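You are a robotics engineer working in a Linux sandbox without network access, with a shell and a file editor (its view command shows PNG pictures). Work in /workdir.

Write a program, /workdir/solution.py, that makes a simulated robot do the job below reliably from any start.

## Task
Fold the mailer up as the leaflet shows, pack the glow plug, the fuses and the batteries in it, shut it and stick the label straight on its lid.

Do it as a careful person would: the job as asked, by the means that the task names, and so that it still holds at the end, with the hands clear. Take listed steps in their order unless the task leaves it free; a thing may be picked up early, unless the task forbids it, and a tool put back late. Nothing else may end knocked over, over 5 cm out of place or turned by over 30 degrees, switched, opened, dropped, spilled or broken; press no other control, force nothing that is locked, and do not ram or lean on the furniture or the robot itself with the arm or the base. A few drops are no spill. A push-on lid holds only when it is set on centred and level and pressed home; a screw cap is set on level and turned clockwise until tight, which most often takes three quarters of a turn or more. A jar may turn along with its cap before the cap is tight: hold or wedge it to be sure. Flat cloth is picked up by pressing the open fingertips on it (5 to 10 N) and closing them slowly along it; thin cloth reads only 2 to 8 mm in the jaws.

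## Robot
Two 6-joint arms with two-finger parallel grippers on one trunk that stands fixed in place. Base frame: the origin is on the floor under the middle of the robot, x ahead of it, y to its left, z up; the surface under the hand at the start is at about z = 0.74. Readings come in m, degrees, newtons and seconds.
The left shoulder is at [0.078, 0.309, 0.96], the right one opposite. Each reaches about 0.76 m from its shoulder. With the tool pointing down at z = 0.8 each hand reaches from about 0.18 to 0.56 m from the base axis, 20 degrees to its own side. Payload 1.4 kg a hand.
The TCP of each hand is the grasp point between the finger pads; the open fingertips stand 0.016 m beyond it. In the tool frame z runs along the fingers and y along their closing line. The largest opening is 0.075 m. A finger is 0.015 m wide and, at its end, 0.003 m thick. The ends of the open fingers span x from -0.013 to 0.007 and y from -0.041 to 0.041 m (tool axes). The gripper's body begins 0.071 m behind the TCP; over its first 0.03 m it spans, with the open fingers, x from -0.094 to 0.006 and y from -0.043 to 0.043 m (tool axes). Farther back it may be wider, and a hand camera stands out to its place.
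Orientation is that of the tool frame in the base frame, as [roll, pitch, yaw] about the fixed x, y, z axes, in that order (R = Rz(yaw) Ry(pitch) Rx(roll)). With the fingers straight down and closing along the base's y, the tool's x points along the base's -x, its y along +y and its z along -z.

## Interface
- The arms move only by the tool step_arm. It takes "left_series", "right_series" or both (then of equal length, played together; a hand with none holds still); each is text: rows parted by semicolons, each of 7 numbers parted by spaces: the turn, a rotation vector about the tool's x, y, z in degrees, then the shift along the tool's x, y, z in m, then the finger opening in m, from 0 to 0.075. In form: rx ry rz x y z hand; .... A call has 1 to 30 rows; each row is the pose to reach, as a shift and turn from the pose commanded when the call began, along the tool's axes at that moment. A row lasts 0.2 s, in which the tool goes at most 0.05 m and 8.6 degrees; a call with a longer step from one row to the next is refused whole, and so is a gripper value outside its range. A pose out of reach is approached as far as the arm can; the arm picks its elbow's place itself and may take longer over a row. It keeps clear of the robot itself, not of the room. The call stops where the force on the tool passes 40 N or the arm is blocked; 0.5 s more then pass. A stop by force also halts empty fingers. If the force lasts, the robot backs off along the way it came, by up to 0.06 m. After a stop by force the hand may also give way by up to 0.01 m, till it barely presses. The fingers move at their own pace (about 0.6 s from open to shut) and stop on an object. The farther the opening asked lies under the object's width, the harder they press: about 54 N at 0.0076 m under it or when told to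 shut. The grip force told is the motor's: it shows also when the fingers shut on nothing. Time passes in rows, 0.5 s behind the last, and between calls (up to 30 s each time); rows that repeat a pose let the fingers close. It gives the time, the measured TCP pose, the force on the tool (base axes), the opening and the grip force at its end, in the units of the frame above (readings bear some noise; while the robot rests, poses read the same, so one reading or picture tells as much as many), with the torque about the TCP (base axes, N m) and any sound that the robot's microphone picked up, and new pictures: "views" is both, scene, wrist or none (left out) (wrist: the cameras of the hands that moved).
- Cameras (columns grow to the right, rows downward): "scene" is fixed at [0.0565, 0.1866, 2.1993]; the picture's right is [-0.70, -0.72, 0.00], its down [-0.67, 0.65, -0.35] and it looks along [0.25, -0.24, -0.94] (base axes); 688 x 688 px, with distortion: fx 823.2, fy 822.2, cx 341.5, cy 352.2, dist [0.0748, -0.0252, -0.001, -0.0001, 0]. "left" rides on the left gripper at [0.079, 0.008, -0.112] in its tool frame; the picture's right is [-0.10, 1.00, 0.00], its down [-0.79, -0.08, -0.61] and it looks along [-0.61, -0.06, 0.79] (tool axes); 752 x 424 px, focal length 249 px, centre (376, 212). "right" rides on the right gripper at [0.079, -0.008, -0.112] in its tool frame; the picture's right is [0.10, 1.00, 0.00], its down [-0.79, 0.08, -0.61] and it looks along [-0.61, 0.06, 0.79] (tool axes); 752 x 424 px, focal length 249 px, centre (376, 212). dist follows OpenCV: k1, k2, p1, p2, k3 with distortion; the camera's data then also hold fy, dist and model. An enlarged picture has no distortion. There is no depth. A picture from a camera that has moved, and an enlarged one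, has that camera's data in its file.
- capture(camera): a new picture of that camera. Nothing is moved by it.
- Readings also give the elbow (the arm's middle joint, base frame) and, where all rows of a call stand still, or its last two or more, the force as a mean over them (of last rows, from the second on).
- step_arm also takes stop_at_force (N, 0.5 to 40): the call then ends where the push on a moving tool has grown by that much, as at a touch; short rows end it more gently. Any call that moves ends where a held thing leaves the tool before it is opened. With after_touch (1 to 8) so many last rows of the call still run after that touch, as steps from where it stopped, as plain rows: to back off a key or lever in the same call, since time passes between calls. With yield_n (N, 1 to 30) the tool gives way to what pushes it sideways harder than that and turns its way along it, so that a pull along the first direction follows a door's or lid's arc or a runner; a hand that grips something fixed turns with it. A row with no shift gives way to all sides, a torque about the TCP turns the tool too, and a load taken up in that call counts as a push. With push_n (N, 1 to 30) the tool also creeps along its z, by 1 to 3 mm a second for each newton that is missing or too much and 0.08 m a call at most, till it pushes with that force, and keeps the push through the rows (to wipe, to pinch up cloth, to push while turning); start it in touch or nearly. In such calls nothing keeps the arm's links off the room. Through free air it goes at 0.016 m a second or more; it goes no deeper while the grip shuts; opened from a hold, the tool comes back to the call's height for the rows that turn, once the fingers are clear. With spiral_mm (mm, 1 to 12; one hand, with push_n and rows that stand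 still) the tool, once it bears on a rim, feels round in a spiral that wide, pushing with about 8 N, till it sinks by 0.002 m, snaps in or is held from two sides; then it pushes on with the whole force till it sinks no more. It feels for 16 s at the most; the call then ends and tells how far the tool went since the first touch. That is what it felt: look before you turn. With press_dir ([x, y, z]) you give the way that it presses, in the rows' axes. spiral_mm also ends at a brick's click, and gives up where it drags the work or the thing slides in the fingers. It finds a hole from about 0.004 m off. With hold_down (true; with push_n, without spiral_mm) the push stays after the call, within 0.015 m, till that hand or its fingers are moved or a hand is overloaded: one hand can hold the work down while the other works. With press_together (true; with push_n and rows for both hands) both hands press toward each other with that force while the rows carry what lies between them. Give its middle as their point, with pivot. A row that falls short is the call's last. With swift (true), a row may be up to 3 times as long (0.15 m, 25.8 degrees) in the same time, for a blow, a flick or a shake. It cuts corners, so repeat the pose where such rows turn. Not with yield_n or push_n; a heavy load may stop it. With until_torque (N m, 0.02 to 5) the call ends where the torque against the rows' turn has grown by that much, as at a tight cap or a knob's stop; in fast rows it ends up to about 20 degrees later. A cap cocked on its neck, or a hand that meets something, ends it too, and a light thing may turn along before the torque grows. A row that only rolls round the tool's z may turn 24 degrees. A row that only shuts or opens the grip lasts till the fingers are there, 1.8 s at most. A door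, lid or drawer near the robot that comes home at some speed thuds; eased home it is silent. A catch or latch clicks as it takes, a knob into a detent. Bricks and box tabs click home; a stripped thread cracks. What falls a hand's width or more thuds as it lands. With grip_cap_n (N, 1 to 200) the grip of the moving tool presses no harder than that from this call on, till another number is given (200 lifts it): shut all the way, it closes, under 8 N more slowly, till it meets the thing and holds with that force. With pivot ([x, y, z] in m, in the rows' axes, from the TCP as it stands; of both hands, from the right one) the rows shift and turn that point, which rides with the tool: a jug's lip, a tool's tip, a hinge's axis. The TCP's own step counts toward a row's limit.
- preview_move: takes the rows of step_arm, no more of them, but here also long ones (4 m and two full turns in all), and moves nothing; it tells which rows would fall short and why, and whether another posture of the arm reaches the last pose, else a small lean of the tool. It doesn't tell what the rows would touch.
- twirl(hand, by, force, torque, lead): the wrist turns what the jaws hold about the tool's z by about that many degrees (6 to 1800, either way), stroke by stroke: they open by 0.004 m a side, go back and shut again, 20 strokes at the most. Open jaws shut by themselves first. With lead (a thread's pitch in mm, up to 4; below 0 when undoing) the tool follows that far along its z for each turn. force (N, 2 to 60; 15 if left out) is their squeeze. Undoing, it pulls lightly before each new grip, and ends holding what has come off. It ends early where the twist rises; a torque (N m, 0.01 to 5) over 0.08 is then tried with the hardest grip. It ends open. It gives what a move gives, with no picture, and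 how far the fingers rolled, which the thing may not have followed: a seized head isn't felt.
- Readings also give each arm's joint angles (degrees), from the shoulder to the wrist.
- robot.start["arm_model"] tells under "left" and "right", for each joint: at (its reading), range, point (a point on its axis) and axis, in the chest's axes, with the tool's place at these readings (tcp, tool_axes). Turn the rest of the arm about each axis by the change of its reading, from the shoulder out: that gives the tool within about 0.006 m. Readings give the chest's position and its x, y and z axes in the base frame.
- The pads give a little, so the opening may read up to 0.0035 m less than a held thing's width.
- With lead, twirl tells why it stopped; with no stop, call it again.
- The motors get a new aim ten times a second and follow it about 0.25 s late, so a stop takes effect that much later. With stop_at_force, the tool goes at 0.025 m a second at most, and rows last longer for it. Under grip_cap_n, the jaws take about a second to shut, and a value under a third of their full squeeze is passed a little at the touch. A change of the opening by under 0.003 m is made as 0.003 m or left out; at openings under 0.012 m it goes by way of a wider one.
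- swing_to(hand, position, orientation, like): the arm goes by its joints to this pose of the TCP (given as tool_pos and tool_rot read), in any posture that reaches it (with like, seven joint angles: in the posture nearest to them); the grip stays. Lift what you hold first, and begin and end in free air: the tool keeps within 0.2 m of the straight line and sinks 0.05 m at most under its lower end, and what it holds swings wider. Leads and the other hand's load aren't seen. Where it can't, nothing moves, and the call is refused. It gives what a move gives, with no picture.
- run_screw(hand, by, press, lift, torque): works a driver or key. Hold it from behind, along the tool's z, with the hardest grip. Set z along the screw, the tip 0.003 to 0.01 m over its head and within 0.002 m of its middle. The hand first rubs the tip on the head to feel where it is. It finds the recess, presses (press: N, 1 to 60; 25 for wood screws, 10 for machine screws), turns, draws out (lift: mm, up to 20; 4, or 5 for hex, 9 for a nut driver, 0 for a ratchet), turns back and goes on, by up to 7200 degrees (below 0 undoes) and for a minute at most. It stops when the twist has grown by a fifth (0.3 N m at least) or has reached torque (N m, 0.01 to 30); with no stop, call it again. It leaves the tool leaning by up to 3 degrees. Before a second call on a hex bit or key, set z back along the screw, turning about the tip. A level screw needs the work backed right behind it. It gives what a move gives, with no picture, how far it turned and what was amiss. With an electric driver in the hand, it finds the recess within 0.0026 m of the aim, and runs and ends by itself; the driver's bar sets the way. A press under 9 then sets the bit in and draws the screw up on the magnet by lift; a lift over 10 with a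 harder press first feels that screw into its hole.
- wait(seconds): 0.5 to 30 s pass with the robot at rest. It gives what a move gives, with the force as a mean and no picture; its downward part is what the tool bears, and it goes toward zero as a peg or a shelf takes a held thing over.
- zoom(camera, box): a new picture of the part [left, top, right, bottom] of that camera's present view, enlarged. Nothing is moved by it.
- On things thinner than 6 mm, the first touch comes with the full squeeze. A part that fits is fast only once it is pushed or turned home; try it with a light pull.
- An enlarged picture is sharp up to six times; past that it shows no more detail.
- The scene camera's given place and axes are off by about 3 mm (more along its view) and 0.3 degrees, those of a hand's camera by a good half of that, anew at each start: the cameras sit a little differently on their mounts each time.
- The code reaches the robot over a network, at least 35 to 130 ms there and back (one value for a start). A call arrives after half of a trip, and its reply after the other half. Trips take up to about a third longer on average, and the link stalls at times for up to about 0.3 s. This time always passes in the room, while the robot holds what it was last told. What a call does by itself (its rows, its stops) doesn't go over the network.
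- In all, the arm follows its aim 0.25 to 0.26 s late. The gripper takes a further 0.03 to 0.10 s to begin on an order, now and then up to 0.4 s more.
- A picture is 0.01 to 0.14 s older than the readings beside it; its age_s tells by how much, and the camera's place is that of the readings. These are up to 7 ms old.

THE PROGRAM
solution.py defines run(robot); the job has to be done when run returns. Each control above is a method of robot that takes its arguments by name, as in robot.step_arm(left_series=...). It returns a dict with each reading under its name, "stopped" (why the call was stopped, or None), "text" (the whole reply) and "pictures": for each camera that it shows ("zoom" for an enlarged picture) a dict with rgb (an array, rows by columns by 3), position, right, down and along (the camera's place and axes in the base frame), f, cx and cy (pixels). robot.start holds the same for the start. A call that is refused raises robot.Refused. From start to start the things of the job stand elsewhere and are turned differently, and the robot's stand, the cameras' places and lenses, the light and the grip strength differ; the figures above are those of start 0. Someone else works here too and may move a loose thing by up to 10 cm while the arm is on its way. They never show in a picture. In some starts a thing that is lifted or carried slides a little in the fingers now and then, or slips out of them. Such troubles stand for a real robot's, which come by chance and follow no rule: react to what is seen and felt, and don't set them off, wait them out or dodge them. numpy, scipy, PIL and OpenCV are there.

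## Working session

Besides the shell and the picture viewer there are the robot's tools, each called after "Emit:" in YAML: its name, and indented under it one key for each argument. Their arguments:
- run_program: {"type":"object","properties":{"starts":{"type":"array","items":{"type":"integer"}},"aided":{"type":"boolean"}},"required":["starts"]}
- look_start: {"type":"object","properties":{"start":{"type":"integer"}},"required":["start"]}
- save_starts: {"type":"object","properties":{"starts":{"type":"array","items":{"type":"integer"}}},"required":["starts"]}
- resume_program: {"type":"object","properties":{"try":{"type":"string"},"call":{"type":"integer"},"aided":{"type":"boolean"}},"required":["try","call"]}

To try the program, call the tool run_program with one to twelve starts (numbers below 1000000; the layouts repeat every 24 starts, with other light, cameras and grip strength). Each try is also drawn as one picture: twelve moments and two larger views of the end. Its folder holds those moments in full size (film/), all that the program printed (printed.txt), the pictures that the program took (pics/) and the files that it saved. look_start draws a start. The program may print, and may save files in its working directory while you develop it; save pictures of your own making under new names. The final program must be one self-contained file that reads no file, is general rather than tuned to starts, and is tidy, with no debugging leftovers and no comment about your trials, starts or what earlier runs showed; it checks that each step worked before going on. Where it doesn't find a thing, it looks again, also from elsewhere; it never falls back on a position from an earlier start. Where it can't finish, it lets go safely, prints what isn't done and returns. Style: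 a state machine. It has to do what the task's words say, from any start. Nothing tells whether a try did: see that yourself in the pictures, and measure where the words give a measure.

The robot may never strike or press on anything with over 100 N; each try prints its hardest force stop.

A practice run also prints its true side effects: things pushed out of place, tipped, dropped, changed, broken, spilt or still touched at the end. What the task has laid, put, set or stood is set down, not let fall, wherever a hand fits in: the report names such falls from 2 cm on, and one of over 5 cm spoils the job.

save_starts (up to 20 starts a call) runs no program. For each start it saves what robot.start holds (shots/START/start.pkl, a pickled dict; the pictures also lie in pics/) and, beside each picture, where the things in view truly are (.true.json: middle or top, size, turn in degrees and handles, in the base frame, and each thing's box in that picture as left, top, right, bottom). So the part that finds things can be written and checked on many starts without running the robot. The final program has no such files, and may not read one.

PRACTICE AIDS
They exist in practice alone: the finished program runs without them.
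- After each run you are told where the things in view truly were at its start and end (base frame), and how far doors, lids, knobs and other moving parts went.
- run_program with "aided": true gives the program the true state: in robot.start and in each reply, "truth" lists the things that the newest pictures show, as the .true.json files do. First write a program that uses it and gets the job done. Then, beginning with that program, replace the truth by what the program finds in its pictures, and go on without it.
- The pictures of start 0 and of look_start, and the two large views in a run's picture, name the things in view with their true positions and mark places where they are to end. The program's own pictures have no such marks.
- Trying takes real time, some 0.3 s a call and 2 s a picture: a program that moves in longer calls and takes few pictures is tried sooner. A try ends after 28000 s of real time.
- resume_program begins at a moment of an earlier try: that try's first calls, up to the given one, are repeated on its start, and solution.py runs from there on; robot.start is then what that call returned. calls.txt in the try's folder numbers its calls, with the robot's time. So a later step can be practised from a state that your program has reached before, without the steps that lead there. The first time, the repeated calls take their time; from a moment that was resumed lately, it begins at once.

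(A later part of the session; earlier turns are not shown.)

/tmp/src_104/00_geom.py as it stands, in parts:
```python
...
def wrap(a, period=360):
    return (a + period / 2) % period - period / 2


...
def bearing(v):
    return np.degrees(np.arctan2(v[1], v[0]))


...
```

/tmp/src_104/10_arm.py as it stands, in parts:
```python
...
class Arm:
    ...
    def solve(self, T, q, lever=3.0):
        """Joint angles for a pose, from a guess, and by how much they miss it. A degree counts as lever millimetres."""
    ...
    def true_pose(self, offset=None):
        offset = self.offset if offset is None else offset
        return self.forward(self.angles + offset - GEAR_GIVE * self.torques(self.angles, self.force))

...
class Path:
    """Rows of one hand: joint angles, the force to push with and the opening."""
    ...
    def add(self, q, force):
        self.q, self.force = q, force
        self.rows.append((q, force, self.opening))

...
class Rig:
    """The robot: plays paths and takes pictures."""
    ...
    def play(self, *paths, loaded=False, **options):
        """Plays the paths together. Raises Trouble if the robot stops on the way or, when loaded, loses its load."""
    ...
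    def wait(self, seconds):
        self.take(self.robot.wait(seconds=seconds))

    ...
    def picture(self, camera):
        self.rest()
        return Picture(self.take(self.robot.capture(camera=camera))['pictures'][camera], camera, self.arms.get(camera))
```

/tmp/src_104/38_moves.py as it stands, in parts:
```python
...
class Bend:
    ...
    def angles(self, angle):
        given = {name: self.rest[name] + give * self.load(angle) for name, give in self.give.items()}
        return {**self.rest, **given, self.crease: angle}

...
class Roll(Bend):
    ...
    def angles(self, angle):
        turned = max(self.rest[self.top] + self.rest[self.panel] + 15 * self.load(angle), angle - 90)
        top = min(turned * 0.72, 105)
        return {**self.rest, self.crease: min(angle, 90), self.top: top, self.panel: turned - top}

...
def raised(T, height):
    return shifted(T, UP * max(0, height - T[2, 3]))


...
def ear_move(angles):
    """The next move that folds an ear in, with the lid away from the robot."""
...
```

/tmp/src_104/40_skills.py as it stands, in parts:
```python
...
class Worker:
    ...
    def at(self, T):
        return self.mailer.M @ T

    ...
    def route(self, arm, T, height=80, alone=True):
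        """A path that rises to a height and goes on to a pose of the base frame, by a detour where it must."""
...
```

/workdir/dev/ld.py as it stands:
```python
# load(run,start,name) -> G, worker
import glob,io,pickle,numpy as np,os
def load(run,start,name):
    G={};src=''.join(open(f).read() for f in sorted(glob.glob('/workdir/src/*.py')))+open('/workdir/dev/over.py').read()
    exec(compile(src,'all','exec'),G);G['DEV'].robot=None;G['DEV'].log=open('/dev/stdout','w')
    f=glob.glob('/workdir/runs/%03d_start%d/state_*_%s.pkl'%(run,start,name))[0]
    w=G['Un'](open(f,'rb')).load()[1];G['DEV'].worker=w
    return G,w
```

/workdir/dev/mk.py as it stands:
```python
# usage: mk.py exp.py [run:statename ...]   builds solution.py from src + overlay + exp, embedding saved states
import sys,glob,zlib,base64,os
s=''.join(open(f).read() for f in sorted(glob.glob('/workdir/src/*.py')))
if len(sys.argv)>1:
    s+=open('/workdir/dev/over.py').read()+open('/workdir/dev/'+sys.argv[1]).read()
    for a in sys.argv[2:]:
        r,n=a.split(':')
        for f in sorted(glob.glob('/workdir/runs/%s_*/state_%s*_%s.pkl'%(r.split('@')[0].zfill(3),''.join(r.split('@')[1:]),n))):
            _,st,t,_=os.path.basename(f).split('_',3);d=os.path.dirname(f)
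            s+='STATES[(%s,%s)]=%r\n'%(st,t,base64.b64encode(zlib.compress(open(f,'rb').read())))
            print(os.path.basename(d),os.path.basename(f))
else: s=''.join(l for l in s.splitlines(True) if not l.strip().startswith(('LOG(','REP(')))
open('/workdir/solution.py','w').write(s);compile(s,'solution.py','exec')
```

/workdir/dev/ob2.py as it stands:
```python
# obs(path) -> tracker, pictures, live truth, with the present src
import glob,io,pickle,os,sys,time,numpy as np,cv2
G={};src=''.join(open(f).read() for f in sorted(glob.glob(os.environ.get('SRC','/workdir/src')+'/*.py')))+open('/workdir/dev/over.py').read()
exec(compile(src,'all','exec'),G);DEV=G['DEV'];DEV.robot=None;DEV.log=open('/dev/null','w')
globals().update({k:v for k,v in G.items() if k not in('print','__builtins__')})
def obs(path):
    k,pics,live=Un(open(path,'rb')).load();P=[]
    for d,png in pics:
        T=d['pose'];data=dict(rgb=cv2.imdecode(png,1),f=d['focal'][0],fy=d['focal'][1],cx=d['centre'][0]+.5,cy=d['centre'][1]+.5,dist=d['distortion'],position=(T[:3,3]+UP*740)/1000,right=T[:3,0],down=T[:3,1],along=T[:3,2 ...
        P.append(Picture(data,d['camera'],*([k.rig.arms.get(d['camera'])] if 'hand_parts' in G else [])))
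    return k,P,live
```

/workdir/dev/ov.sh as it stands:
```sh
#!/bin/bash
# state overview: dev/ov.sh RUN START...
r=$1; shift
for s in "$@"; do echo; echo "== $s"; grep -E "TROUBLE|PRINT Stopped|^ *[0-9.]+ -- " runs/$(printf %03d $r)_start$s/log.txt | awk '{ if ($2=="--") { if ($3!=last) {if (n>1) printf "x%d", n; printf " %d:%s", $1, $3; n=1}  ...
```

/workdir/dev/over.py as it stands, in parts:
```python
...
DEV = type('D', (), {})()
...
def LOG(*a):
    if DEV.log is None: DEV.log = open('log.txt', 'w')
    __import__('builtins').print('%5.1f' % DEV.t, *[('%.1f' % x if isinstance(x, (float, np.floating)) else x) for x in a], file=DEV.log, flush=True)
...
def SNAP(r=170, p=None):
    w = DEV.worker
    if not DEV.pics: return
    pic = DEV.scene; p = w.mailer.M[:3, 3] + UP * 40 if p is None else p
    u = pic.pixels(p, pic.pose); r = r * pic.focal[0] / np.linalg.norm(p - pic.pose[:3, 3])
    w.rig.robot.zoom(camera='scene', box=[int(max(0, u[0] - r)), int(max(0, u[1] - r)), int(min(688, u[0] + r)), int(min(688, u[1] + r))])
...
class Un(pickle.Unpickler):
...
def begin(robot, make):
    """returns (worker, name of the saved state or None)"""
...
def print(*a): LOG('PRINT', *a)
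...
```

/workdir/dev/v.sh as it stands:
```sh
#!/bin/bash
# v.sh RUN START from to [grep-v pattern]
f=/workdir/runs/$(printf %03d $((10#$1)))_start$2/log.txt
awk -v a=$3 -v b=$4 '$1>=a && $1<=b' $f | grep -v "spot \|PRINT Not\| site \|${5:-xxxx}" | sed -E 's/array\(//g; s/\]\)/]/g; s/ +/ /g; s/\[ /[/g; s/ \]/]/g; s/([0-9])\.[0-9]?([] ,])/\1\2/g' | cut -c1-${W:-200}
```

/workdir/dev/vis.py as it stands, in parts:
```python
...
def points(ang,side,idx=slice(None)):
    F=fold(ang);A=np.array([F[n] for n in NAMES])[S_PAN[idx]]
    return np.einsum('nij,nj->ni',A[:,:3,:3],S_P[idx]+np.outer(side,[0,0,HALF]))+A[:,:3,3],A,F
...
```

```bash
cd /workdir; dev/ov.sh 104 101 102 103 104 105 106 107 108
```

```text
== 101
 8:survey 12:lay_plan 40:move_cartonx3 128:move_mailerx3 263:raise_walls 292:move_mailer 342:raise_wallsx3 440:move_mailer 470:fold_earsx4 608:roll_sidesx5
    832.2 TROUBLE roll_sides the mailer is not to be seen
 832:roll_sides 852:recover 877:move_mailer 909:pack 932:set_carton_in 949:check_packingx2 974:pack 997:set_carton_in 1004:check_packing 1027:pack 1048:set_carton_in 1055:check_packing 1105:fold_wingsx2 1194:fold_flap 1228:shut_lid 1253:move_mailer 1269:peel_labelx2 1324:lay_label 1345:smooth_label 1351:finish
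== 102
 8:survey 32:move_cartonx2 87:move_mailerx2 149:raise_wallsx2 223:move_mailerx2 284:raise_wallsx3 380:move_mailer 409:fold_earsx4 528:move_mailer 560:roll_sidesx6 839:move_mailer 871:pack 893:set_carton_in 908:check_packingx2 933:pack 953:set_carton_in 960:check_packing 983:pack 1004:set_carton_in 1011:check_packing 1062:fold_wingsx2 1152:fold_flap 1184:shut_lid 1215:peel_label 1246:lay_label 1268:smooth_labelx2
    1287.9 PRINT Stopped: smoothing the label: it is not seen to lie straight on the lid

== 103
 10:survey 38:move_carton 63:move_mailerx3
    150.6 TROUBLE move_mailer stopped in row 15 (left hand): the force on the tool passed its limit at 40 N (the readings are from after the stop); the commanded pose is now 
 150:move_mailer 165:recover 197:move_mailer 280:raise_walls 311:move_mailerx2 380:raise_wallsx3 486:move_mailer 517:fold_earsx4 647:roll_sidesx5 796:move_mailer 823:roll_sidesx4 1028:move_mailer 1038:pack
    1060.9 TROUBLE move_carton stopped in row 19 (left hand): the arm was blocked; the commanded pose is now the measured one
 1060:move_carton 1077:recover 1085:check_packing 1119:pack 1141:set_carton_in 1157:check_packingx2 1191:pack 1213:set_carton_in 1220:check_packing 1242:pack 1264:set_carton_in 1271:check_packing 1322:fold_wingsx2 1411:fold_flap 1445:shut_lid 1474:peel_label 1503:lay_label 1526:smooth_label 1533:finish
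== 104
 6:survey 37:move_carton 63:move_mailerx3 211:raise_wallsx4 341:move_mailer 371:fold_earsx3
    450.8 TROUBLE fold_ears the left hand cannot reach its place
 461:recover
    461.6 TROUBLE fold_ears the left hand cannot reach its place
 477:recover
    477.7 TROUBLE fold_ears the left hand cannot reach its place
 493:recover
    493.7 TROUBLE fold_ears the left hand cannot reach its place
 509:recover
    509.7 TROUBLE fold_ears the left hand cannot reach its place
 525:recover
    525.7 PRINT Stopped: bending the left back ear to 150 degrees: it does not succeed

== 105
 8:survey 29:move_cartonx2 79:move_mailerx5 235:raise_wallsx5 414:move_mailer 443:fold_earsx4 570:roll_sidesx2 624:move_mailer 651:roll_sidesx2 748:move_carton 772:roll_sidesx2 860:move_mailer 898:pack 921:set_carton_in 936:check_packingx2 960:pack 983:set_carton_in 989:check_packing 1018:pack 1040:set_carton_in 1046:check_packing 1096:fold_wingsx2 1184:fold_flap 1219:shut_lid 1252:peel_label 1277:lay_label 1300:smooth_label 1307:finish
== 106
 10:survey 29:move_cartonx2 88:move_mailerx6 332:raise_walls 357:move_mailerx3 469:raise_wallsx3 566:move_mailer 597:fold_earsx4 728:roll_sidesx7 993:move_mailer 1031:pack 1056:set_carton_in 1076:check_packingx2 1108:pack 1130:set_carton_in 1136:check_packing 1163:move_carton 1186:pack
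    1196.9 TROUBLE set_carton_in the left hand cannot reach its place
 1196:set_carton_in 1207:recover
    1207.2 TROUBLE set_carton_in the left hand cannot reach its place
 1217:recover
    1217.2 TROUBLE set_carton_in the left hand cannot reach its place
 1227:recover
    1227.1 TROUBLE set_carton_in the left hand cannot reach its place
 1236:recover
    1236.7 TROUBLE set_carton_in the left hand cannot reach its place
 1246:recover
    1246.8 TROUBLE set_carton_in the left hand cannot reach its place
 1256:recover
    1256.8 TROUBLE set_carton_in the left hand cannot reach its place
 1267:recover
    1267.0 TROUBLE set_carton_in the left hand cannot reach its place
 1277:recover
    1277.4 TROUBLE set_carton_in the left hand cannot reach its place

    1277.4 PRINT Stopped: trouble in set_carton_in: the left hand cannot reach its place

== 107
 8:survey 14:lay_plan 40:move_cartonx3 112:move_mailerx4 225:move_carton 256:move_mailer 328:raise_wallsx2 401:move_mailerx3 488:raise_wallsx2 549:move_mailer 579:fold_earsx2
    618.8 TROUBLE fold_ears the left arm does not stretch so far
 618:fold_ears
    623.5 TROUBLE recover stopped in row 6 (left hand): the force on the tool passed its limit at 40 N (the readings are from after the stop); the commanded pose is now the m
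 623:recoverx2
    653.7 TROUBLE fold_ears the left arm does not stretch so far
 653:fold_ears 664:recover 692:move_mailer 723:fold_earsx2 788:roll_sidesx6 1020:move_mailer 1054:pack 1079:set_carton_in 1098:check_packingx2 1133:pack 1152:set_carton_in 1158:check_packing 1175:packx2 1220:set_carton_in 1227:check_packing 1276:fold_wingsx2 1363:fold_flap 1397:shut_lid 1429:peel_label 1459:lay_label 1479:smooth_label 1485:finish
== 108
 6:survey 25:move_cartonx3 114:move_mailerx4 247:raise_wallsx4 388:move_mailer 418:fold_earsx4 554:roll_sidesx6 795:move_mailer 834:pack 865:set_carton_in 884:check_packingx2 909:pack 928:set_carton_in 935:check_packing 957:pack 977:set_carton_in 983:check_packing 1032:fold_wingsx2 1119:fold_flap 1151:shut_lid 1180:move_mailer 1196:peel_labelx2 1249:lay_label 1269:smooth_label 1275:finish
```

```bash
cd /workdir; grep " site " runs/104_start104/log.txt | cut -c1-250; W=170 dev/v.sh 104 104 335 462 "stroke\|dwell\|touch"; grep " site " runs/104_start107/log.txt | cut -c1-250;  W=170 dev/v.sh 104 107 545 730 "stroke\|dwell\|touch"
```

```text
  6.8 site [405.  60.] 0.0 [('fl', 42, 32), ('fr', 42, 32), ('ba', 131, 32), ('fr', 139, 32)]
  6.8 site [420. 100.] -90.0 [('RB', 150, 34), ('RF', 150, 38), ('LB', 150, 27), ('LF', 150, 38), ('Rou', 17, 32), ('Lou', 17, 92)]
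  6.8 site [420. 160.] -90.0 [('Rou', 70, 46), ('Rou', 250, 48), ('Lou', 70, 101), ('Lou', 250, 73)]
337 hauling lag [3] l [-63 38 32] aim [-66 38 32] F [2 -2 -1] w 2 | fr=78 ba=69 @428,99,-90 t1
341 see20 lr ok 703/63 d0,0,-0 ba=70(69)
341 -- move_mailer | @423,101,-90 @429,99,-90 t0 c228
348 see21 lr ok 659/50 d-1,-1,-0
353 hold l [-37 -7 6] aim [-35 -2 6] F [-2 -7 19] | fr=78 ba=69 @429,99,-90 t0
371 see22 lr ok 649/37 d0,-1,-0 ba=59(58) li=-2(0) fl=24() RB=81(80)
371 -- fold_ears | ba=59(58) fl=24 RB=81(80) @422,99,-90 @430,99,-90 t0 c248
379 see23 lr ok 776/27 d-1,0,-0
383 hold l [-35 -6 7] aim [-35 -2 6] F [-3 -2 20] | fr=78 ba=58 @431,98,-90 t0
394 !hands 14 row 0/1
405 see24 lr ok 696/37 d0,-0,-0 fr=81(67) RF=71(67)
413 see25 lr ok 921/62 d-0,0,-0 fr=78() RF=-1(67)
413 -- fold_ears | RF=-1(67) @422,99,-91 @431,100,-91 t0 c276
420 see26 lr ok 616/63 d-0,-0,-0 fr=79(67) RF=-1(67)
425 hold l [-35 -7 7] aim [-35 -2 6] F [-0 -2 19] | fr=67 ba=58 RF=67 RB=80 @431,100,-91 t0
444 see27 lr ok 713/42 d0,0,-0 fr=76(67) RF=89(86)
450 see28 lr ok 972/43 d0,-0,-0 fr=69()
450 -- fold_ears | fr=69 RF=88(86) @422,99,-91 @432,100,-91 t0 c300
450 TROUBLE fold_ears the left hand cannot reach its place
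461 see29 lr ok 928/35 d-0,0,-0
461 -- recover | @422,100,-91 @432,100,-91 t0 c311
461 TROUBLE fold_ears the left hand cannot reach its place
 14.1 site [405. 100.] 0.0 [('fl', 42, 32), ('fr', 42, 32), ('ba', 131, 32), ('fr', 139, 32)]
 14.1 site [420. 100.] -90.0 [('RB', 150, 98), ('RF', 150, 38), ('LB', 150, 28), ('LF', 150, 38), ('Rou', 17, 98), ('Lou', 17, 98), ('Rou', 70, 76), ('Rou', 250, 40), ('Lou', 70, 101), ('Lou', 250, 73)]
638.0 site [420.  80.] -90.0 [('LB', 150, 29), ('LF', 150, 29), ('Rou', 17, 90), ('Lou', 17, 98), ('Rou', 70, 61)]
638.0 site [420. 120.] -90.0 [('Rou', 250, 59), ('Lou', 70, 68), ('Lou', 250, 73)]
664.5 site [420.  60.] -90.0 [('LB', 150, 30), ('LF', 150, 29), ('Rou', 17, 71), ('Lou', 17, 98), ('Rou', 70, 42)]
664.5 site [420. 120.] -90.0 [('Rou', 250, 59), ('Lou', 70, 68), ('Lou', 250, 73)]
546 hauling lag [2] l [-57 6 33] aim [-58 4 32] F [1 -0 -0] w 2 | fr=79 ba=64 @438,87,-92 t0
549 see30 lr ok 724/67 d2,1,0 ba=66(64) li=-2(-0)
549 -- move_mailer | ba=66(64) li=-2(-0) @423,103,-89 @438,87,-92 t0 c404
556 see31 lr ok 695/66 d-1,-2,-1 ba=63(64) li=1(-0)
560 hold l [-36 -7 5] aim [-35 -2 6] F [-1 -4 17] | fr=79 ba=64 @438,87,-92 t0
579 see32 lr ok 674/36 d0,0,-0 ba=57(58)
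579 -- fold_ears | ba=57(58) fl=23 RB=81(80) @422,101,-90 @439,87,-92 t0 c424
585 see33 lr ok 786/36 d-1,-0,0
589 hold l [-35 -9 5] aim [-35 -2 6] F [-2 -1 21] | fr=79 ba=58 @439,87,-92 t0
608 see34 lr ok 810/39 d1,2,0 fr=73(70) RF=89(90)
608 -- fold_ears | fr=73(70) RF=89(90) @423,103,-90 @441,88,-91 t0 c444
617 RESYNC left 0 [38 7 -12]
618 TROUBLE fold_ears the left arm does not stretch so far
618 -- fold_ears > recover | @423,103,-90 @441,88,-91 t0 c450
623 STOPPED stopped in row 6 (left hand): the force on the tool passed its limit at 40 N (the readings are from after the stop); the commanded pose is now the measured on
623 TROUBLE recover stopped in row 6 (left hand): the force on the tool passed its limit at 40 N (the readings are from after the stop); the commanded pose is now the mea
623 -- recover > recover | @423,103,-90 @441,88,-91 t0 c454
634 RESYNC left 1 [2 -2 -4]
636 RESYNC right 1 [0 -0 1]
638 see35 lr ok 1023/76 d1,1,1 fl=42()
638 -- recover | fl=42 @424,103,-89 @441,88,-91 t0 c469
651 RESYNC left 0 [23 3 -8]
653 TROUBLE fold_ears the left arm does not stretch so far
653 -- fold_ears > recover | @424,103,-89 @441,88,-91 t0 c475
664 see36 lr ok 1000/49 d1,-0,-0 fl=26()
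664 -- recover | fl=26 @425,103,-89 @441,88,-91 t0 c486
664 move [424 102] -89 -> [420 60] -90.0
679 see37 lr ok 710/48 d0,1,-0 fl=24()
687 pinched r [19 -66 32] aim [18 -66 31] F [4 -4 1] w 2 | fr=70 ba=58 RF=90 RB=80 @441,88,-91 t0
689 hauling lag [3] r [58 -72 31] aim [62 -72 31] F [-4 1 -0] w 2 | fr=70 ba=59 RF=90 RB=80 @434,49,-91 t0
692 see38 lr ok 700/64 d0,1,1
692 -- move_mailer | @420,65,-89 @434,49,-91 t0 c501
698 see39 lr ok 691/71 d2,-2,0 RB=78(80)
703 hold r [39 -6 8] aim [35 -2 6] F [1 -6 20] | fr=70 ba=59 RF=90 RB=80 @435,49,-91 t0
723 see40 lr ok 668/28 d1,2,1 ba=56(55) fl=24() LB=88(90)
723 -- fold_ears | RB=78(80) LB=88(90) @423,64,-89 @436,50,-91 t0 c522
728 see41 lr ok 767/38 d-0,-0,0
```

```bash
cd /workdir; sed -n 1,149p src/38_moves.py; sed -n 260,400p src/38_moves.py
```

```text
# ---------------------------------------------------------------- where fingers meet the card

CARD = 2 * HALF
WALL = 61       # the height of a double wall
LID = 60.5      # the height of the shut lid
ELASTIC = 16    # a crease bent by less than this springs back all the way
WALLS = ('front', 'back')
SIDES = {1: 'right', -1: 'left'}
KEPT = 0.55     # the share of a deep bend that stays
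MIDDLE = pose([0, 40, 0])       # the flat mailer turns in the least room about this point
LIFTED = 10     # from this angle on, fingers get under a panel's edge
UPRIGHT = 64    # an ear that stays at this angle is folded


def on_edge(panel, angles, x, R, overlap):
    """Shut fingers that bear on a panel's free edge from outside and reach past it by the overlap."""
    F, away = panel_frames(angles)[panel], AWAY[panel]
    edge = away * (OUTLINE[panel] @ away[:2]).max() + abs(np.cross(away, UP)) * x
    along, normal = F[:3, :3] @ away, F[:3, 2]
    inward = -R[:, 1] * np.sign(R[:, 1] @ away)
    face = unit(np.cross(np.cross(away, UP), inward))
    face = unit(face * -np.sign(face @ R[:, 2]) + 0.17 * inward)
    tip = apply(F, edge - UP * HALF) - overlap * (face if face @ normal > 0 else along)
    return pose(tip - 3 * inward, R)


def on_face(panel, angles, spot, R):
    """Shut fingers that bear on a panel's outer face, with their tips behind a spot on it."""
    F = panel_frames(angles)[panel]
    points = SHUT_FINGERS @ R.T @ F[:3, :3] + [*spot, 0]
    depth = points[outside(OUTLINE[panel], points) < 0, 2].max() + HALF
    return pose(apply(F, [*spot, -depth]), R)


class Bend:
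    """The way of a hand that bends a crease.

    place(angles) gives the hand's pose. panel is the one that it pushes: across, and inward to its crease.
    give tells how far other creases yield meanwhile.
    """

    def __init__(self, angles, crease, panel, place, push, inward=0.0, give=None):
        self.rest, self.crease, self.panel, self.place = dict(angles), crease, panel, place
        self.push, self.inward, self.give = push, inward, give or {}
        self.start = angles[crease]
        self.shift, self.outward, self.easing = np.zeros(3), 0.0, (45, 75)
        self.marks = (60, 100, 125)     # the angles at which the hand checks that it keeps its way

    def load(self, angle):
        return np.clip((angle - self.start) / ELASTIC, 0, 1)

    def angles(self, angle):
        given = {name: self.rest[name] + give * self.load(angle) for name, give in self.give.items()}
        return {**self.rest, **given, self.crease: angle}

    def pose(self, angle):
        return shifted(self.place(self.angles(angle)), self.shift)

    def opening(self, angle):
        return 0

    def directions(self, angle):
        """Along the pushed panel, away from its crease, and across it."""
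        F = panel_frames(self.angles(angle))[self.panel]
        return F[:3, :3] @ AWAY[self.panel], F[:3, 2]

    def aside(self, angle):
        """The level direction in which the fingers come off the card."""
        along, across = self.directions(angle)
        upright_crease = self.panel.endswith(('ear', 'wing'))
        return heading(bearing(-across)) if upright_crease else AWAY[self.panel]

    def force(self, angle):
        along, across = self.directions(angle)
        return across * self.push * self.load(angle) + along * (self.outward - np.interp(angle, self.easing, [self.inward, 0]))

    def left_at(self, angle):
        """The angle that the crease keeps after it was bent to this one."""
        return max(self.start, KEPT * angle - np.interp(angle, [20, 130], [8, 0]))

    def outcome(self, angle):
        """The angles that all creases concerned keep."""
        given = {name: self.rest[name] + max(0, give - ELASTIC) for name, give in self.give.items()}
        return {**given, self.crease: self.left_at(angle)}


def room_under(panel, angles, R):
    """How far fingers can reach past a panel's edge before they meet the table."""
    return max(0, on_edge(panel, angles, 0, R, 0)[2, 3] - standing(R, 0, 0)[2, 3])


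def edge_bend(angles, crease, panel, x, R, overlap, push, inward, give=None):
    """A bend by a free edge, with as much of the overlap as there is room for."""
    overlap = min(overlap, room_under(panel, angles, R) / -R[2, 2])
    return Bend(angles, crease, panel, lambda bent: on_edge(panel, bent, x, R, overlap), push, inward, give)


class Prise(Bend):
    """Lifts a flat panel with one hand: one finger bears on the card behind the crease, and the other grips the edge."""

    def __init__(self, angles, panel, x, camera):
        super().__init__(angles, panel, panel, None, 0)
        away = AWAY[panel]
        edge = away * (OUTLINE[panel] @ away[:2]).max() + [x, 0, HALF]
        self.first, self.width = pose(edge + away * (5 - OPEN / 2), attitude(camera, (bearing(away), 2.2))), OPEN

    def pose(self, angle):
        away = AWAY[self.panel]
        pivot = self.first[:3, 3] - away * (self.width / 2 + 1.5) + UP * HALF
        R = turn(np.cross(away, UP) * (angle - self.start) / 1.1)
        return pose(pivot - R @ pivot, R) @ self.first

    def opening(self, angle):
        return OPEN


class Lift(Bend):
    """Lifts a flat side: the pad of an open finger bears on its edge from outside, and rises."""

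    def __init__(self, angles, side):
        super().__init__(angles, side + ' outer', side + ' inner', None, 2.5, 9.5, {side + ' top': 30, side + ' inner': 16})
        self.easing, self.sign = (2, 25), AWAY[self.panel][0]

    def pose(self, angle):
        T = on_edge(self.panel, self.angles(angle), 0, leaning(off_the_lid(self.rest), 7, self.sign), 0)
        return shifted(T, self.shift - T[:3, 1] * np.sign(T[0, 1]) * self.sign * (3 + self.opening(angle) / 2))

    def opening(self, angle):
        return 44


def leaning(forward, outward, sign):
    """With the lid away from the robot: a hand that leans back from the lid, and out to the side of that sign."""
    return attitude(-90, (-90, forward), (90 - 90 * sign, outward))


def off_the_lid(angles):
    """How far a hand over a side has to lean back to keep clear of the lid."""
    return np.interp(angles['back'], [58, 90], [0, 27])


def ear_bend(angles, ear):
    sign = AWAY[ear][0]

    def place(bent):
        angle = bent[ear]
        if 'front' in ear:
        return shifted(upper, outward * opening / 2), opening

    def pose(self, angle):
        return self.grasp(angle)[0]

    def opening(self, angle):
        return self.grasp(angle)[1]

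    def force(self, angle):
        along, across = self.directions(angle)
        wall = -AWAY[self.panel] * np.interp(angle, [200, 270], [0, 2])
        push = np.interp(angle, [60, 120, 160, 220, 240], [self.push, 3, 5.5, 5.5, 1]) * self.load(angle)
        return across * push + along * np.interp(angle, [45, 90, 220, 240], [-1, 0, 0, 2]) + wall

    def outcome(self, angle):
        return double_wall(self.sign)


def has_handle(angles):
    """Whether the mailer can be taken by its front wall."""
    return angles['front'] > 45 > angles['lid']


def flat_spots(angles):
    """Where fingertips can bear on the mailer to drag it."""
    if angles['lid'] > 45:
        return [(0, 0, LID)]
    spots = [('base', 0, 0), ('lid', 0, 168), ('flap', 0, 248), ('back', 0, 85)]
    for sign, side in SIDES.items():
        spots += [(panel, sign * x, y) for panel, x, y in (
            ('base', 60, 0), (side + ' inner', 188, 0), (side + ' outer', 122, 0), ('front', 45, -84),
            (side + ' front ear', 112, -84), (side + ' back ear', 112, 84), (side + ' wing', 100, 180))]
    frames = panel_frames(angles)
    return [(x, y, CARD) for panel, x, y in spots if apply(frames[panel], (x, y, 0))[2] < 9]


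# ---------------------------------------------------------------- the order of the folds

class Move:
    """A bend up to a goal, by the right hand (sign 1) or the left one (-1), and where the other hand holds the mailer.

    keys are poses that the hands pass, each with its hand's sign.
    """

    def __init__(self, sign, bend, goal, held=None, holding='press'):
        self.sign, self.bend, self.goal, self.held, self.holding = sign, bend, goal, held, holding
        self.name = 'bending the %s to %d degrees' % (bend.crease, goal)
        poses = [bend.pose(angle) for angle in np.linspace(bend.start, goal, 4)]
        self.beside = shifted(poses[0], bend.aside(bend.start) * (9 if isinstance(bend, Lift) else 12))
        self.above = shifted(self.beside, -poses[0][:3, 2] * 55)
        self.keys = [(sign, T) for T in poses + [shifted(self.beside, bend.aside(bend.start) * bend.opening(bend.start) / 2), raised(self.above, 85)]]
        self.keys += [] if held is None else [(-sign, held), (-sign, raised(held, 85))]


def raised(T, height):
    return shifted(T, UP * max(0, height - T[2, 3]))


def wall_move(angles, side, enough):
    """The next move that stands the back wall up, and the front wall to this angle, with the lid to the left (side 1) or the right (-1)."""
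    x, camera = -35 * side, 90 + 90 * side
    if any(angles[name] > 40 for name in PANELS if name.endswith('ear')):
        return None
    if angles['back'] < 30 and angles['flap'] < LIFTED:
        return Move(-side, Prise(angles, 'flap', x, camera), 42)
    if angles['front'] < LIFTED:
        return Move(-side, Prise(angles, 'front', x, camera), 42)
    if angles['back'] < 60 and angles['front'] < 45:
        bend = edge_bend(angles, 'back', 'flap', 1.5 * x, attitude(camera, (90, 35)), 22, 1.3, 0.7, {'lid': 12, 'flap': 4})
        return Move(-side, bend, 131, standing(attitude(camera, (-90, 50)), 0, -35, CARD))
    if angles['front'] < enough:
        lean, y = (35, 35) if angles['back'] < 30 else (10, 13)
        bend = edge_bend(angles, 'front', 'front', x, attitude(camera, (-90, 45)), 16, 5.5, 2)
        bend.marks = (60, 85, 97, 108, 118, 128)
        return Move(side, bend, 139, standing(attitude(camera, (90, lean)), x, y, CARD))
    return None


def rolled(angles, sign):
    """Whether a side is a double wall. Only then does its outer wall stay upright."""
    outer, top, inner = (angles[SIDES[sign] + part] for part in (' outer', ' top', ' inner'))
    return outer > 80 and top + inner > 90


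def holding_down(angles, sign):
    return over_wall(sign) if rolled(angles, sign) else on_base(sign)


def ear_move(angles):
    """The next move that folds an ear in, with the lid away from the robot."""
    for sign, side in SIDES.items():
        for ear in (side + ' back ear', side + ' front ear'):
            if angles[ear] < UPRIGHT and angles[side + ' outer'] < 25:
                return Move(sign, ear_bend(angles, ear), 150, holding_down(angles, -sign))
    return None


def side_move(angles):
    """The next move that lifts both sides off the table, raises one and rolls it into a double wall."""
    rooms = {sign: room_under(side + ' inner', angles, leaning(0, 0, sign)) for sign, side in SIDES.items() if not rolled(angles, sign)}
    for sign in sorted(rooms, key=lambda sign: rooms[sign] >= 4):
        side, room, held = SIDES[sign], rooms[sign], holding_down(angles, -sign)
        outer, top, inner = (side + part for part in (' outer', ' top', ' inner'))
        if room < 4:
            return Move(sign, Lift(angles, side), 17, held)
        if room < 68 and angles[outer] < 45:
            R = leaning(off_the_lid(angles), 25, sign)
            return Move(sign, edge_bend(angles, outer, inner, 0, R, min(room - 2, 14), 1.7, 2, {top: 12, inner: 16}), 70, held)
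        if rolled(angles, -sign):
            return Move(sign, Roll(angles, side), 250, on_front(angles, 90 + 90 * sign, 40, 42), 'pinch')
        return Move(sign, Roll(angles, side), 250, on_ears(angles, -sign)[0], 'clamp')
    return None


def wing_move(angles, enough):
    """The next move that folds a wing of the lid to this angle, while the other hand pinches the front wall."""
    for sign, side in SIDES.items():
        if angles[side + ' wing'] < enough:
            return Move(sign, wing_bend(angles, side + ' wing'), 168, on_front(angles, 90 + 90 * sign, 40, 25), 'pinch')
    return None


def rehearse(angles, next_move):
    """All moves that follow from these angles, and the angles in the end."""
    moves = []
    while move := next_move(angles):
        moves.append(move)
        angles = {**angles, **move.bend.outcome(move.goal)}
    return moves, angles
```

```bash
cd /workdir; cat dev/ld.py; cat > /tmp/t.py <<'E'
import sys; sys.path.insert(0,'/workdir/dev')
from ld import *
for run,s,n in ((104,107,'recover450'),(104,107,'recover475'),(94,96,'recover353')):
    w=load(run,s,n); a=w.left
    print('aim',a.aim,'angles+off',a.angles+a.offset,'off',a.offset,'trim',a.trim); print('  cmd q',a.solve(a.command,a.angles)[0],'read',a.angles,'felt',a.felt, 'tip',a.true_pose()[:3,3])
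print(a.low,a.high)
w=load(104,104,'take_stock300'); m=ear_move(w.angles); print(m.name,w.angles['back'])
for sign,T in m.keys:
    a=w.hand[sign]; T=w.at(T); swing=bearing(T[:3,3]-a.points[0]); roll=wrap(swing+180-bearing(T[:3,0]))
    print(sign,T[:3,3],*a.solve(T,np.array([-a.side*swing,45,75,50,90,-a.side*np.clip(roll,-110,110)])))
E
python3 /tmp/t.py; sed -n 1,24p src/10_arm.py; sed -n 444,452p runs/104_start107/calls.txt | cut -c1-250
```

```text

# ---------------------------------------------------------------- arms

JOINTS = [0, 1, 3, 4, 5, 6]
TIP = pose([1, 0, 16])                                            # the fingertips, seen from the TCP
SERVO_GIVE = np.degrees(1 / np.array([80, 80, 80, 13, 13, 10.0]))   # degrees per N m
GEAR_GIVE = np.array([0.08, 0.065, 0.065, 0.2, 0.2, 0.2])         # the part that the readings miss
FRICTION = np.array([0.45, 1.1, 0.85, 0.65, 0.65, 0.65])          # how far a joint trails its command
SAG = np.array([0, -0.14, -0.03, 0, 0, 0])
NO_FORCE = np.zeros(3)
OPEN = 75


def finger_points(opening=0.0):
    """Points on the two fingers, in the hand's frame."""
    points = []
    for z in np.arange(0, -72, -1.5):
        back = np.interp(z, [-71, -51, 0], [-96, -56, -6])
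        thick = np.interp(z, [-76, -26, -16, 0], [25, 8, 6, 3])
        points += [(x, s * (opening / 2 + t), z) for x in np.linspace(back, 6, 5) for t in (0, thick) for s in (1, -1)]
    return np.array(points)


def hand_parts(opening):
444 610.8 s zoom
445 614.8 s step_arm
446 615.9 s wait
447 617.0 s wait
448 617.7 s swing_to
449 618.8 s wait
450 618.9 s zoom
451 620.8 s step_arm
452 621.6 s step_armTraceback (most recent call last):
  File "/tmp/t.py", line 4, in <module>
    w=load(run,s,n); a=w.left
                       ^^^^^^
AttributeError: 'tuple' object has no attribute 'left'
```

```bash
cd /workdir; cat dev/ld.py | tr -s ' \n' | cut -c1-400; sed -i 's/w=load(run,s,n);/w=load(run,s,n)[1];/; s/take_stock300.);/take_stock300'"'"')[1];/' /tmp/t.py; python3 /tmp/t.py
```

```text
aim [-10.1  76.1  34.3  74.7  46.1 -13.8] angles+off [-10.1  76.1  34.3  74.7  46.1 -13.8] off [-2.5  0.1  0.8  6.1  0.4 -0.3] trim [0. 0. 0. 0. 0. 0.]
  cmd q [ -7.6  74.5  30.2  78.   45.4 -13.4] read [ -7.6  76.   33.6  68.6  45.7 -13.5] felt [-11.6  -3.8  -3.5] tip [538.2 264.8  46.2]
aim [-10.3  73.8  33.   76.4  46.2 -13.5] angles+off [-10.3  73.8  33.   76.4  46.2 -13.5] off [-2.1  0.1  0.7  5.5  0.7 -0. ] trim [0. 0. 0. 0. 0. 0.]
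  cmd q [ -8.3  72.6  34.   76.2  45.1 -13.1] read [ -8.2  73.6  32.3  70.9  45.4 -13.5] felt [ 0.2 -0.9 -0.6] tip [543.9 267.5  70.5]
aim [-4.1 80.9 36.1 72.3 44.  -6.3] angles+off [-4.1 80.9 36.1 72.3 44.  -6.3] off [-1.   0.3  0.9  5.5 -1.1  2.3] trim [0. 0. 0. 0. 0. 0.]
  cmd q [-3.1 80.6 35.1 66.8 45.1 -8.6] read [-3.1 80.6 35.1 66.8 45.1 -8.6] felt [-0.5  0.2 -2.1] tip [517.1 204.7   9.4]
[-148.  -88.   22.  -88.    2. -118.] [173. 118. 175.  88. 178. 118.]Traceback (most recent call last):
  File "/tmp/t.py", line 7, in <module>
    w=load(104,104,'take_stock300')[1]; m=ear_move(w.angles); print(m.name,w.angles['back'])
                                          ^^^^^^^^
NameError: name 'ear_move' is not defined
```

```bash
cd /workdir; cat > dev/harv.py <<'E'
import sys; sys.path.insert(0,'/workdir/dev')
from ob2 import *
rows=[]
for p in sorted(glob.glob('/workdir/runs/*/obs/*.pkl')):
    try: k,_,live=Un(open(p,'rb')).load()
    except Exception as e: continue
    for a in k.rig.arms.values():
        if np.linalg.norm(a.force)<.5 and not a.slack:
            rows.append((p.split('/')[3]+'/'+p[-7:-4],a.name[0],a.solve(a.command,a.angles)[0],a.angles,a.offset,a.felt))
pickle.dump(rows,open('/tmp/harv.pkl','wb'));print(len(rows))
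E
python3 dev/harv.py; cat > /tmp/t.py <<'E'
import pickle,numpy as np
np.set_printoptions(precision=0,suppress=True,linewidth=200)
R=pickle.load(open('/tmp/harv.pkl','rb'))
print('high pitch or lagging')
seen=set()
for n,s,c,r,o,f in sorted(R,key=lambda r:-r[3][3]-r[4][3]):
    key=(n[:12],s,tuple((r/6).round()))
    if (abs(c-r).max()>3 or r[3]+o[3]>72) and key not in seen and len(seen)<60: seen.add(key);print(n,s,'true',r+o,'cmd-read',c-r,'off3 %.1f'%o[3],f)
E
python3 /tmp/t.py
```

```text
Traceback (most recent call last):
  File "/workdir/dev/harv.py", line 8, in <module>
    if np.linalg.norm(a.force)<.5 and not a.slack:
                                          ^^^^^^^
AttributeError: 'Arm' object has no attribute 'slack'
Traceback (most recent call last):
  File "/tmp/t.py", line 3, in <module>
    R=pickle.load(open('/tmp/harv.pkl','rb'))
                  ~~~~^^^^^^^^^^^^^^^^^^^^^^
FileNotFoundError: [Errno 2] No such file or directory: '/tmp/harv.pkl'
```

```bash
cd /workdir; sed -i 's/not a.slack/not getattr(a,"slack",0)/' dev/harv.py; python3 dev/harv.py; python3 /tmp/t.py
```

```text
8796
high pitch or lagging
054_start51/024 r true [ 26.  40.  71.  88. 106.  29.] cmd-read [ -4.  23. -29. -37. -30. -58.] off3 1.6 [-1. -0. -1.]
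054_start51/021 r true [ 28.  42.  66.  88. 105.  29.] cmd-read [  1.   5.   2. -18.  -3.  -2.] off3 1.9 [ 1.  0. -1.]
078_start75/019 l true [ -9.  21.  80.  87.  56. -14.] cmd-read [-0.  1. -1.  1.  1. -1.] off3 -0.5 [-4. -2. -2.]
094_start96/001 r true [29. 12. 82. 86. 89. 28.] cmd-read [0. 0. 0. 0. 0. 0.] off3 0.0 [-0. -0. -1.]
083_start89/023 l true [-10.  77.  26.  86.  46. -13.] cmd-read [ 0.  1.  0.  0. -1.  1.] off3 0.4 [-5. -1.  0.]
056_start57/001 l true [ 7.  2. 92. 86. 91.  7.] cmd-read [0. 0. 0. 0. 0. 0.] off3 0.0 [1. 0. 0.]
080_start83/037 l true [-11.  21.  82.  86.  56. -15.] cmd-read [ 0.  1. -0.  0.  1. -0.] off3 4.5 [-4. -2. -1.]
075_start30/048 l true [-15.  72.  35.  86.  48. -21.] cmd-read [-0. -0.  2.  1. -2. -1.] off3 0.6 [-10.  -3.   1.]
078_start78/025 l true [ -9.  23.  80.  85.  56. -16.] cmd-read [-0.  1. -1.  1.  1. -0.] off3 0.1 [-4. -0. -2.]
083_start88/026 l true [-10.  76.  27.  85.  46. -14.] cmd-read [ 0.  1. -0.  1. -1.  1.] off3 2.2 [-6. -1. -0.]
078_start78/001 l true [-17.   9.  85.  85.  90. -17.] cmd-read [0. 0. 0. 0. 0. 0.] off3 0.0 [-0. -0. -0.]
104_start103/035 l true [-10.  75.  29.  85.  46. -14.] cmd-read [ 0.  1. -0.  0. -1.  1.] off3 0.8 [-6. -1.  0.]
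094_start94/001 r true [41. 11. 84. 85. 90. 41.] cmd-read [0. 0. 0. 0. 0. 0.] off3 0.0 [-0.  0.  1.]
104_start107/026 l true [ -6.  25.  78.  84.  56. -13.] cmd-read [ 0.  1. -1.  0.  1. -0.] off3 5.1 [-4. -2. -1.]
078_start75/001 l true [-6. -1. 97. 84. 90. -7.] cmd-read [0. 0. 0. 0. 0. 0.] off3 0.0 [-0. -0. -0.]
104_start102/021 l true [ -6.  23.  80.  84.  56. -12.] cmd-read [-0.  1. -1.  1.  0. -0.] off3 0.5 [-3. -1. -1.]
078_start76/019 l true [ 2. 28. 73. 84. 56. -8.] cmd-read [-0.  1. -1.  1.  0. -0.] off3 1.3 [-4.  1. -2.]
054_start51/001 l true [ -0.  -7. 102.  84.  91.  -0.] cmd-read [0. 0. 0. 0. 0. 0.] off3 0.0 [ 0.  0. -0.]
056_start51/001 l true [ -0.  -7. 102.  84.  91.  -0.] cmd-read [0. 0. 0. 0. 0. 0.] off3 0.0 [ 0.  0. -0.]
075_start51/001 l true [ -0.  -7. 102.  84.  91.  -0.] cmd-read [0. 0. 0. 0. 0. 0.] off3 0.0 [ 0.  0. -0.]
104_start102/001 l true [-15.   8.  88.  84.  90. -16.] cmd-read [0. 0. 0. 0. 0. 0.] off3 0.0 [-1.  0. -0.]
023_start20/001 r true [42. 13. 83. 84. 89. 41.] cmd-read [0. 0. 0. 0. 0. 0.] off3 0.0 [ 0. -0. -1.]
104_start103/001 r true [44. 17. 79. 84. 91. 44.] cmd-read [0. 0. 0. 0. 0. 0.] off3 0.0 [-0.  0.  0.]
094_start99/018 l true [ -9.  19.  86.  83.  56. -15.] cmd-read [-0.  1. -1.  1.  1. -0.] off3 -0.6 [-4. -2. -2.]
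094_start99/027 l true [-10.  73.  33.  83.  46. -14.] cmd-read [ 0.  2. -2.  1. -1.  1.] off3 0.3 [-7. -1.  0.]
104_start108/001 r true [-33.   5.  91.  83.  90. -33.] cmd-read [0. 0. 0. 0. 0. 0.] off3 0.0 [-1. -0. -0.]
094_start96/001 l true [-28.   6.  91.  83.  91. -27.] cmd-read [0. 0. 0. 0. 0. 0.] off3 0.0 [-1.  0.  0.]
094_start100/019 l true [ 3. 29. 73. 83. 56. -8.] cmd-read [-0.  1. -1.  1.  0. -1.] off3 0.6 [-4. -1. -2.]
053_start34/001 l true [11.  6. 91. 83. 90. 11.] cmd-read [0. 0. 0. 0. 0. 0.] off3 0.0 [-0.  1.  0.]
054_start34/001 l true [11.  6. 91. 83. 90. 11.] cmd-read [0. 0. 0. 0. 0. 0.] off3 0.0 [-0.  1.  0.]
056_start34/001 l true [11.  6. 91. 83. 90. 11.] cmd-read [0. 0. 0. 0. 0. 0.] off3 0.0 [-0.  1.  0.]
094_start97/028 l true [ -9.  73.  33.  83.  46. -14.] cmd-read [ 0.  1. -1.  2. -1.  1.] off3 1.6 [-8. -2.  0.]
094_start99/001 r true [51. 29. 68. 83. 89. 50.] cmd-read [0. 0. 0. 0. 0. 0.] off3 0.0 [ 0.  1. -1.]
080_start86/035 l true [ -3.  23.  79.  83.  56. -10.] cmd-read [-1.  1. -1.  1.  0. -1.] off3 -2.9 [-4. -1. -2.]
104_start103/001 l true [-48.   3.  93.  83.  91. -47.] cmd-read [0. 0. 0. 0. 0. 0.] off3 0.0 [-1. -0.  0.]
078_start72/019 l true [-0. 28. 74. 83. 56. -5.] cmd-read [-0.  0.  0. -0.  0. -0.] off3 4.3 [-3. -1. -1.]
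080_start85/001 l true [11.  6. 91. 83. 90. 11.] cmd-read [0. 0. 0. 0. 0. 0.] off3 0.0 [-0.  1. -0.]
104_start105/001 r true [45. 19. 79. 82. 90. 45.] cmd-read [0. 0. 0. 0. 0. 0.] off3 0.0 [-1.  0. -0.]
053_start37/083 l true [ 36.  53.  54.  82.  81. -96.] cmd-read [ 0. -1. -1.  2.  0.  0.] off3 -0.6 [ 0.  0. -1.]
078_start80/001 l true [ 9.  4. 94. 82. 91.  9.] cmd-read [0. 0. 0. 0. 0. 0.] off3 0.0 [-0. -0. -0.]
078_start73/019 l true [-9. 21. 80. 81. 55. -5.] cmd-read [-0.  1. -1.  1. -0. -0.] off3 1.9 [-4. -1. -1.]
094_start114/001 r true [46. 21. 77. 81. 90. 46.] cmd-read [0. 0. 0. 0. 0. 0.] off3 0.0 [-0.  0. -0.]
056_start55/030 l true [-16.  69.  43.  81.  48. -20.] cmd-read [-0.  2. -2.  3. -2. -1.] off3 0.6 [-6. -2. -0.]
078_start73/028 l true [-13.  69.  43.  81.  47. -18.] cmd-read [-0.  1. -1.  0. -1. -1.] off3 2.2 [-6. -2.  0.]
056_start24/001 r true [24.  3. 95. 81. 89. 23.] cmd-read [0. 0. 0. 0. 0. 0.] off3 0.0 [ 0. -0. -0.]
075_start24/001 r true [24.  3. 95. 81. 89. 23.] cmd-read [0. 0. 0. 0. 0. 0.] off3 0.0 [ 0. -0. -0.]
104_start101/001 r true [41. 10. 88. 81. 89. 41.] cmd-read [0. 0. 0. 0. 0. 0.] off3 0.0 [-0. -1. -0.]
102_start94/083 r true [ 34.  51.  29.  81.  80. -58.] cmd-read [-0.  1.  0. -0. -1.  1.] off3 1.7 [-6. -4. -3.]
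056_start26/001 l true [-31.   5.  94.  81.  90. -31.] cmd-read [0. 0. 0. 0. 0. 0.] off3 0.0 [1. 0. 0.]
075_start26/001 l true [-31.   5.  94.  81.  90. -31.] cmd-read [0. 0. 0. 0. 0. 0.] off3 0.0 [1. 0. 0.]
078_start78/024 l true [-33.  53.  68.  81.  63. -42.] cmd-read [ 0.  2. -1.  1. -1. -1.] off3 0.2 [-6. -3.  1.]
075_start32/036 l true [-16.  68.  44.  81.  48. -21.] cmd-read [-0.  2. -3.  4. -2. -1.] off3 1.4 [-5. -2. -0.]
104_start107/025 l true [-30.  54.  67.  81.  62. -41.] cmd-read [ 0.  1. -1.  1. -1. -1.] off3 5.7 [-5. -4.  0.]
091_start87/051 l true [-24.  50.  84.  81.  38.  58.] cmd-read [  2.  -0.   4. -11.   9.   3.] off3 3.0 [ 1.  0. -1.]
099_start94/083 r true [ 34.  52.  29.  81.  80. -58.] cmd-read [-0.  0.  1.  0. -1.  1.] off3 1.7 [-2. -0. -0.]
054_start51/020 r true [ 22.  67.  17.  81.  81. -28.] cmd-read [  1.   1.  14. -24.  -5.  -1.] off3 1.8 [-3. -0. -0.]
052_start37/001 l true [24.  3. 96. 81. 90. 23.] cmd-read [0. 0. 0. 0. 0. 0.] off3 0.0 [ 1.  1. -0.]
053_start37/001 l true [24.  3. 96. 81. 90. 23.] cmd-read [0. 0. 0. 0. 0. 0.] off3 0.0 [ 1.  1. -0.]
054_start37/001 l true [24.  3. 96. 81. 90. 23.] cmd-read [0. 0. 0. 0. 0. 0.] off3 0.0 [ 1.  1. -0.]
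078_start78/036 l true [-14.  68.  45.  80.  47. -19.] cmd-read [-0.  2. -2.  1. -1. -0.] off3 0.8 [-6. -2.  1.]
```

```bash
cd /workdir; cat > dev/x13.py <<'E'
def experiment(robot):
    w,name=begin(robot,Job); DEV.alltext=1
    m=ear_move(w.angles); a=w.left
    T=w.at(raised(m.above,80))
    def rep(t): LOG(t,'cmd',a.solve(a.command,a.angles)[0],'read',a.angles,'felt',a.felt,'elbow',np.array(DEV.last.get('left_elbow'))*1000,'j',DEV.last.get('left_joint angles')[2])
    take=Rig.take
    def tk(self,r): DEV.last=r if 'left_elbow' in r else DEV.last; return take(self,r)
    Rig.take=tk
    p=w.route(a,T); rows=p.rows
    for i in range(0,len(rows),3):
        q=Path(a); q.rows=rows[i:i+3]; w.rig.play(q); rep('r%d'%i)
    for i in range(5): w.rig.wait(1); rep('wait')
    SNAP(300); w.rig.picture('right')
E
python3 dev/mk.py x13.py 104@107:take_stock444
```

```text
104_start107 state_107_6087_take_stock444.pkl
```

Emit:
resume_program:
  try: "104_start107"
  call: 444
  aided: true

```text
start 107: the program ran to its end; ended at 626 s after 13 calls; force stops 0; side effects: none; picture: runs/105_start107/film.png
truly, at the start (base frame, m): mailer middle [0.456, 0.106, 0.741], turned -151.0 degrees; glow plug middle [0.379, 0.293, 0.749], turned 85.0 degrees; mailer inside top [0.458, 0.103, 0.743], turned -151.0 degrees; fuses middle [0.295, 0.378, 0.748], turned 121.0 degrees; batteries middle [0.543, 0.336, 0.748], turned 151.0 degrees; label middle [0.394, -0.347, 0.815], turned -105.0 degrees; mailer right inner wall middle [0.293, 0.016, 0.741], turned to 0.0 degrees (shut 90.0, open 0.0); mailer right wall top middle [0.321, 0.032, 0.741], turned to 0.0 degrees (shut 90.0, open 0.0); mailer right outer wall middle [0.349, 0.047, 0.741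], turned to -0.0 degrees (shut 90.0, open 0.0); mailer right back ear middle [0.396, -0.023, 0.741], turned to 0.0 degrees (shut 90.0, open 0.0); mailer right front ear middle [0.315, 0.125, 0.741], turned to -0.0 degrees (shut 90.0, open 0.0); mailer right lid wing middle [0.448, -0.093, 0.741], turned to 0.0 degrees (shut 90.0, open 0.0); mailer front wall middle [0.415, 0.181, 0.741], turned to 0.0 degrees (shut 90.0, open 0.0); mailer back wall middle [0.498, 0.031, 0.741], turned to -0.0 degrees (shut 90.0, open 0.0); mailer lid middle [0.538, -0.042, 0.741], turned to -0.0 degrees (shut 90.0, open 0.0); mailer left front ear middle [0.516, 0.235, 0.741], turned to -0.0 degrees (shut 90.0, open 0.0)
truly, at the end (base frame, m): mailer middle [0.441, 0.088, 0.741], turned -91.0 degrees; glow plug middle [0.445, 0.51, 0.749], turned 86.0 degrees; mailer inside top [0.445, 0.087, 0.743], turned -91.0 degrees; fuses middle [0.319, 0.484, 0.748], turned 123.0 degrees; batteries middle [0.552, 0.446, 0.748], turned 151.0 degrees; label middle [0.394, -0.347, 0.815], turned -105.0 degrees; mailer left back ear middle [0.515, 0.201, 0.765], turned to -0.3 degrees (shut 90.0, open 0.0); mailer left lid wing middle [0.561, 0.188, 0.838], turned to 0.1 degrees (shut 90.0, open 0.0); mailer right front ear middle [0.397, -0.001, 0.776], turned to 90.0 degrees (shut 90.0, open 0.0); mailer right outer wall middle [0.439, -0.035, 0.742], turned to 0.0 degrees (shut 90.0, open 0.0); mailer right wall top middle [0.438, -0.067, 0.742], turned to 0.1 degrees (shut 90.0, open 0.0); mailer left wall top middle [0.444, 0.242, 0.742], turned to -0.1 degrees (shut 90.0, open 0.0); mailer left inner wall middle [0.445, 0.274, 0.742], turned to 0.1 degrees (shut 90.0, open 0.0); mailer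 right back ear middle [0.49, -0.008, 0.778], turned to 79.7 degrees (shut 90.0, open 0.0); mailer left outer wall middle [0.444, 0.21, 0.742], turned to 0.0 degrees (shut 90.0, open 0.0); mailer right inner wall middle [0.437, -0.099, 0.742], turned to 0.0 degrees (shut 90.0, open 0.0)
truly, parts that move: mailer right inner wall turns from 90 (shut) to 0 (open) degrees: 0 at the start, 0 to 0 on the way, 0 at the end; mailer right wall top turns from 90 (shut) to 0 (open) degrees: 0 at the start, 0 to 0.1 on the way, 0.1 at the end; mailer right outer wall turns from 90 (shut) to 0 (open) degrees: -0 at the start, -0 to 0.3 on the way, 0 at the end; mailer right back ear turns from 90 (shut) to 0 (open) degrees: 0 at the start, -0.3 to 141 on the way, 79.7 at the end; mailer right front ear turns from 90 (shut) to 0 (open) degrees: -0 at the start, -11.1 to 157.2 on the way, 90 at the end; mailer right lid wing turns from 90 (shut) to 0 (open) degrees: 0 at the start, 0 to 0.1 on the way, 0.1 at the end; mailer front wall turns from 90 (shut) to 0 (open) degrees: 0 at the start, 0 to 140.1 on the way, 70.2 at the end; mailer back wall turns from 90 (shut) to 0 (open) degrees: -0 at the start, -0 to 134.2 on the way, 57.7 at the end
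```

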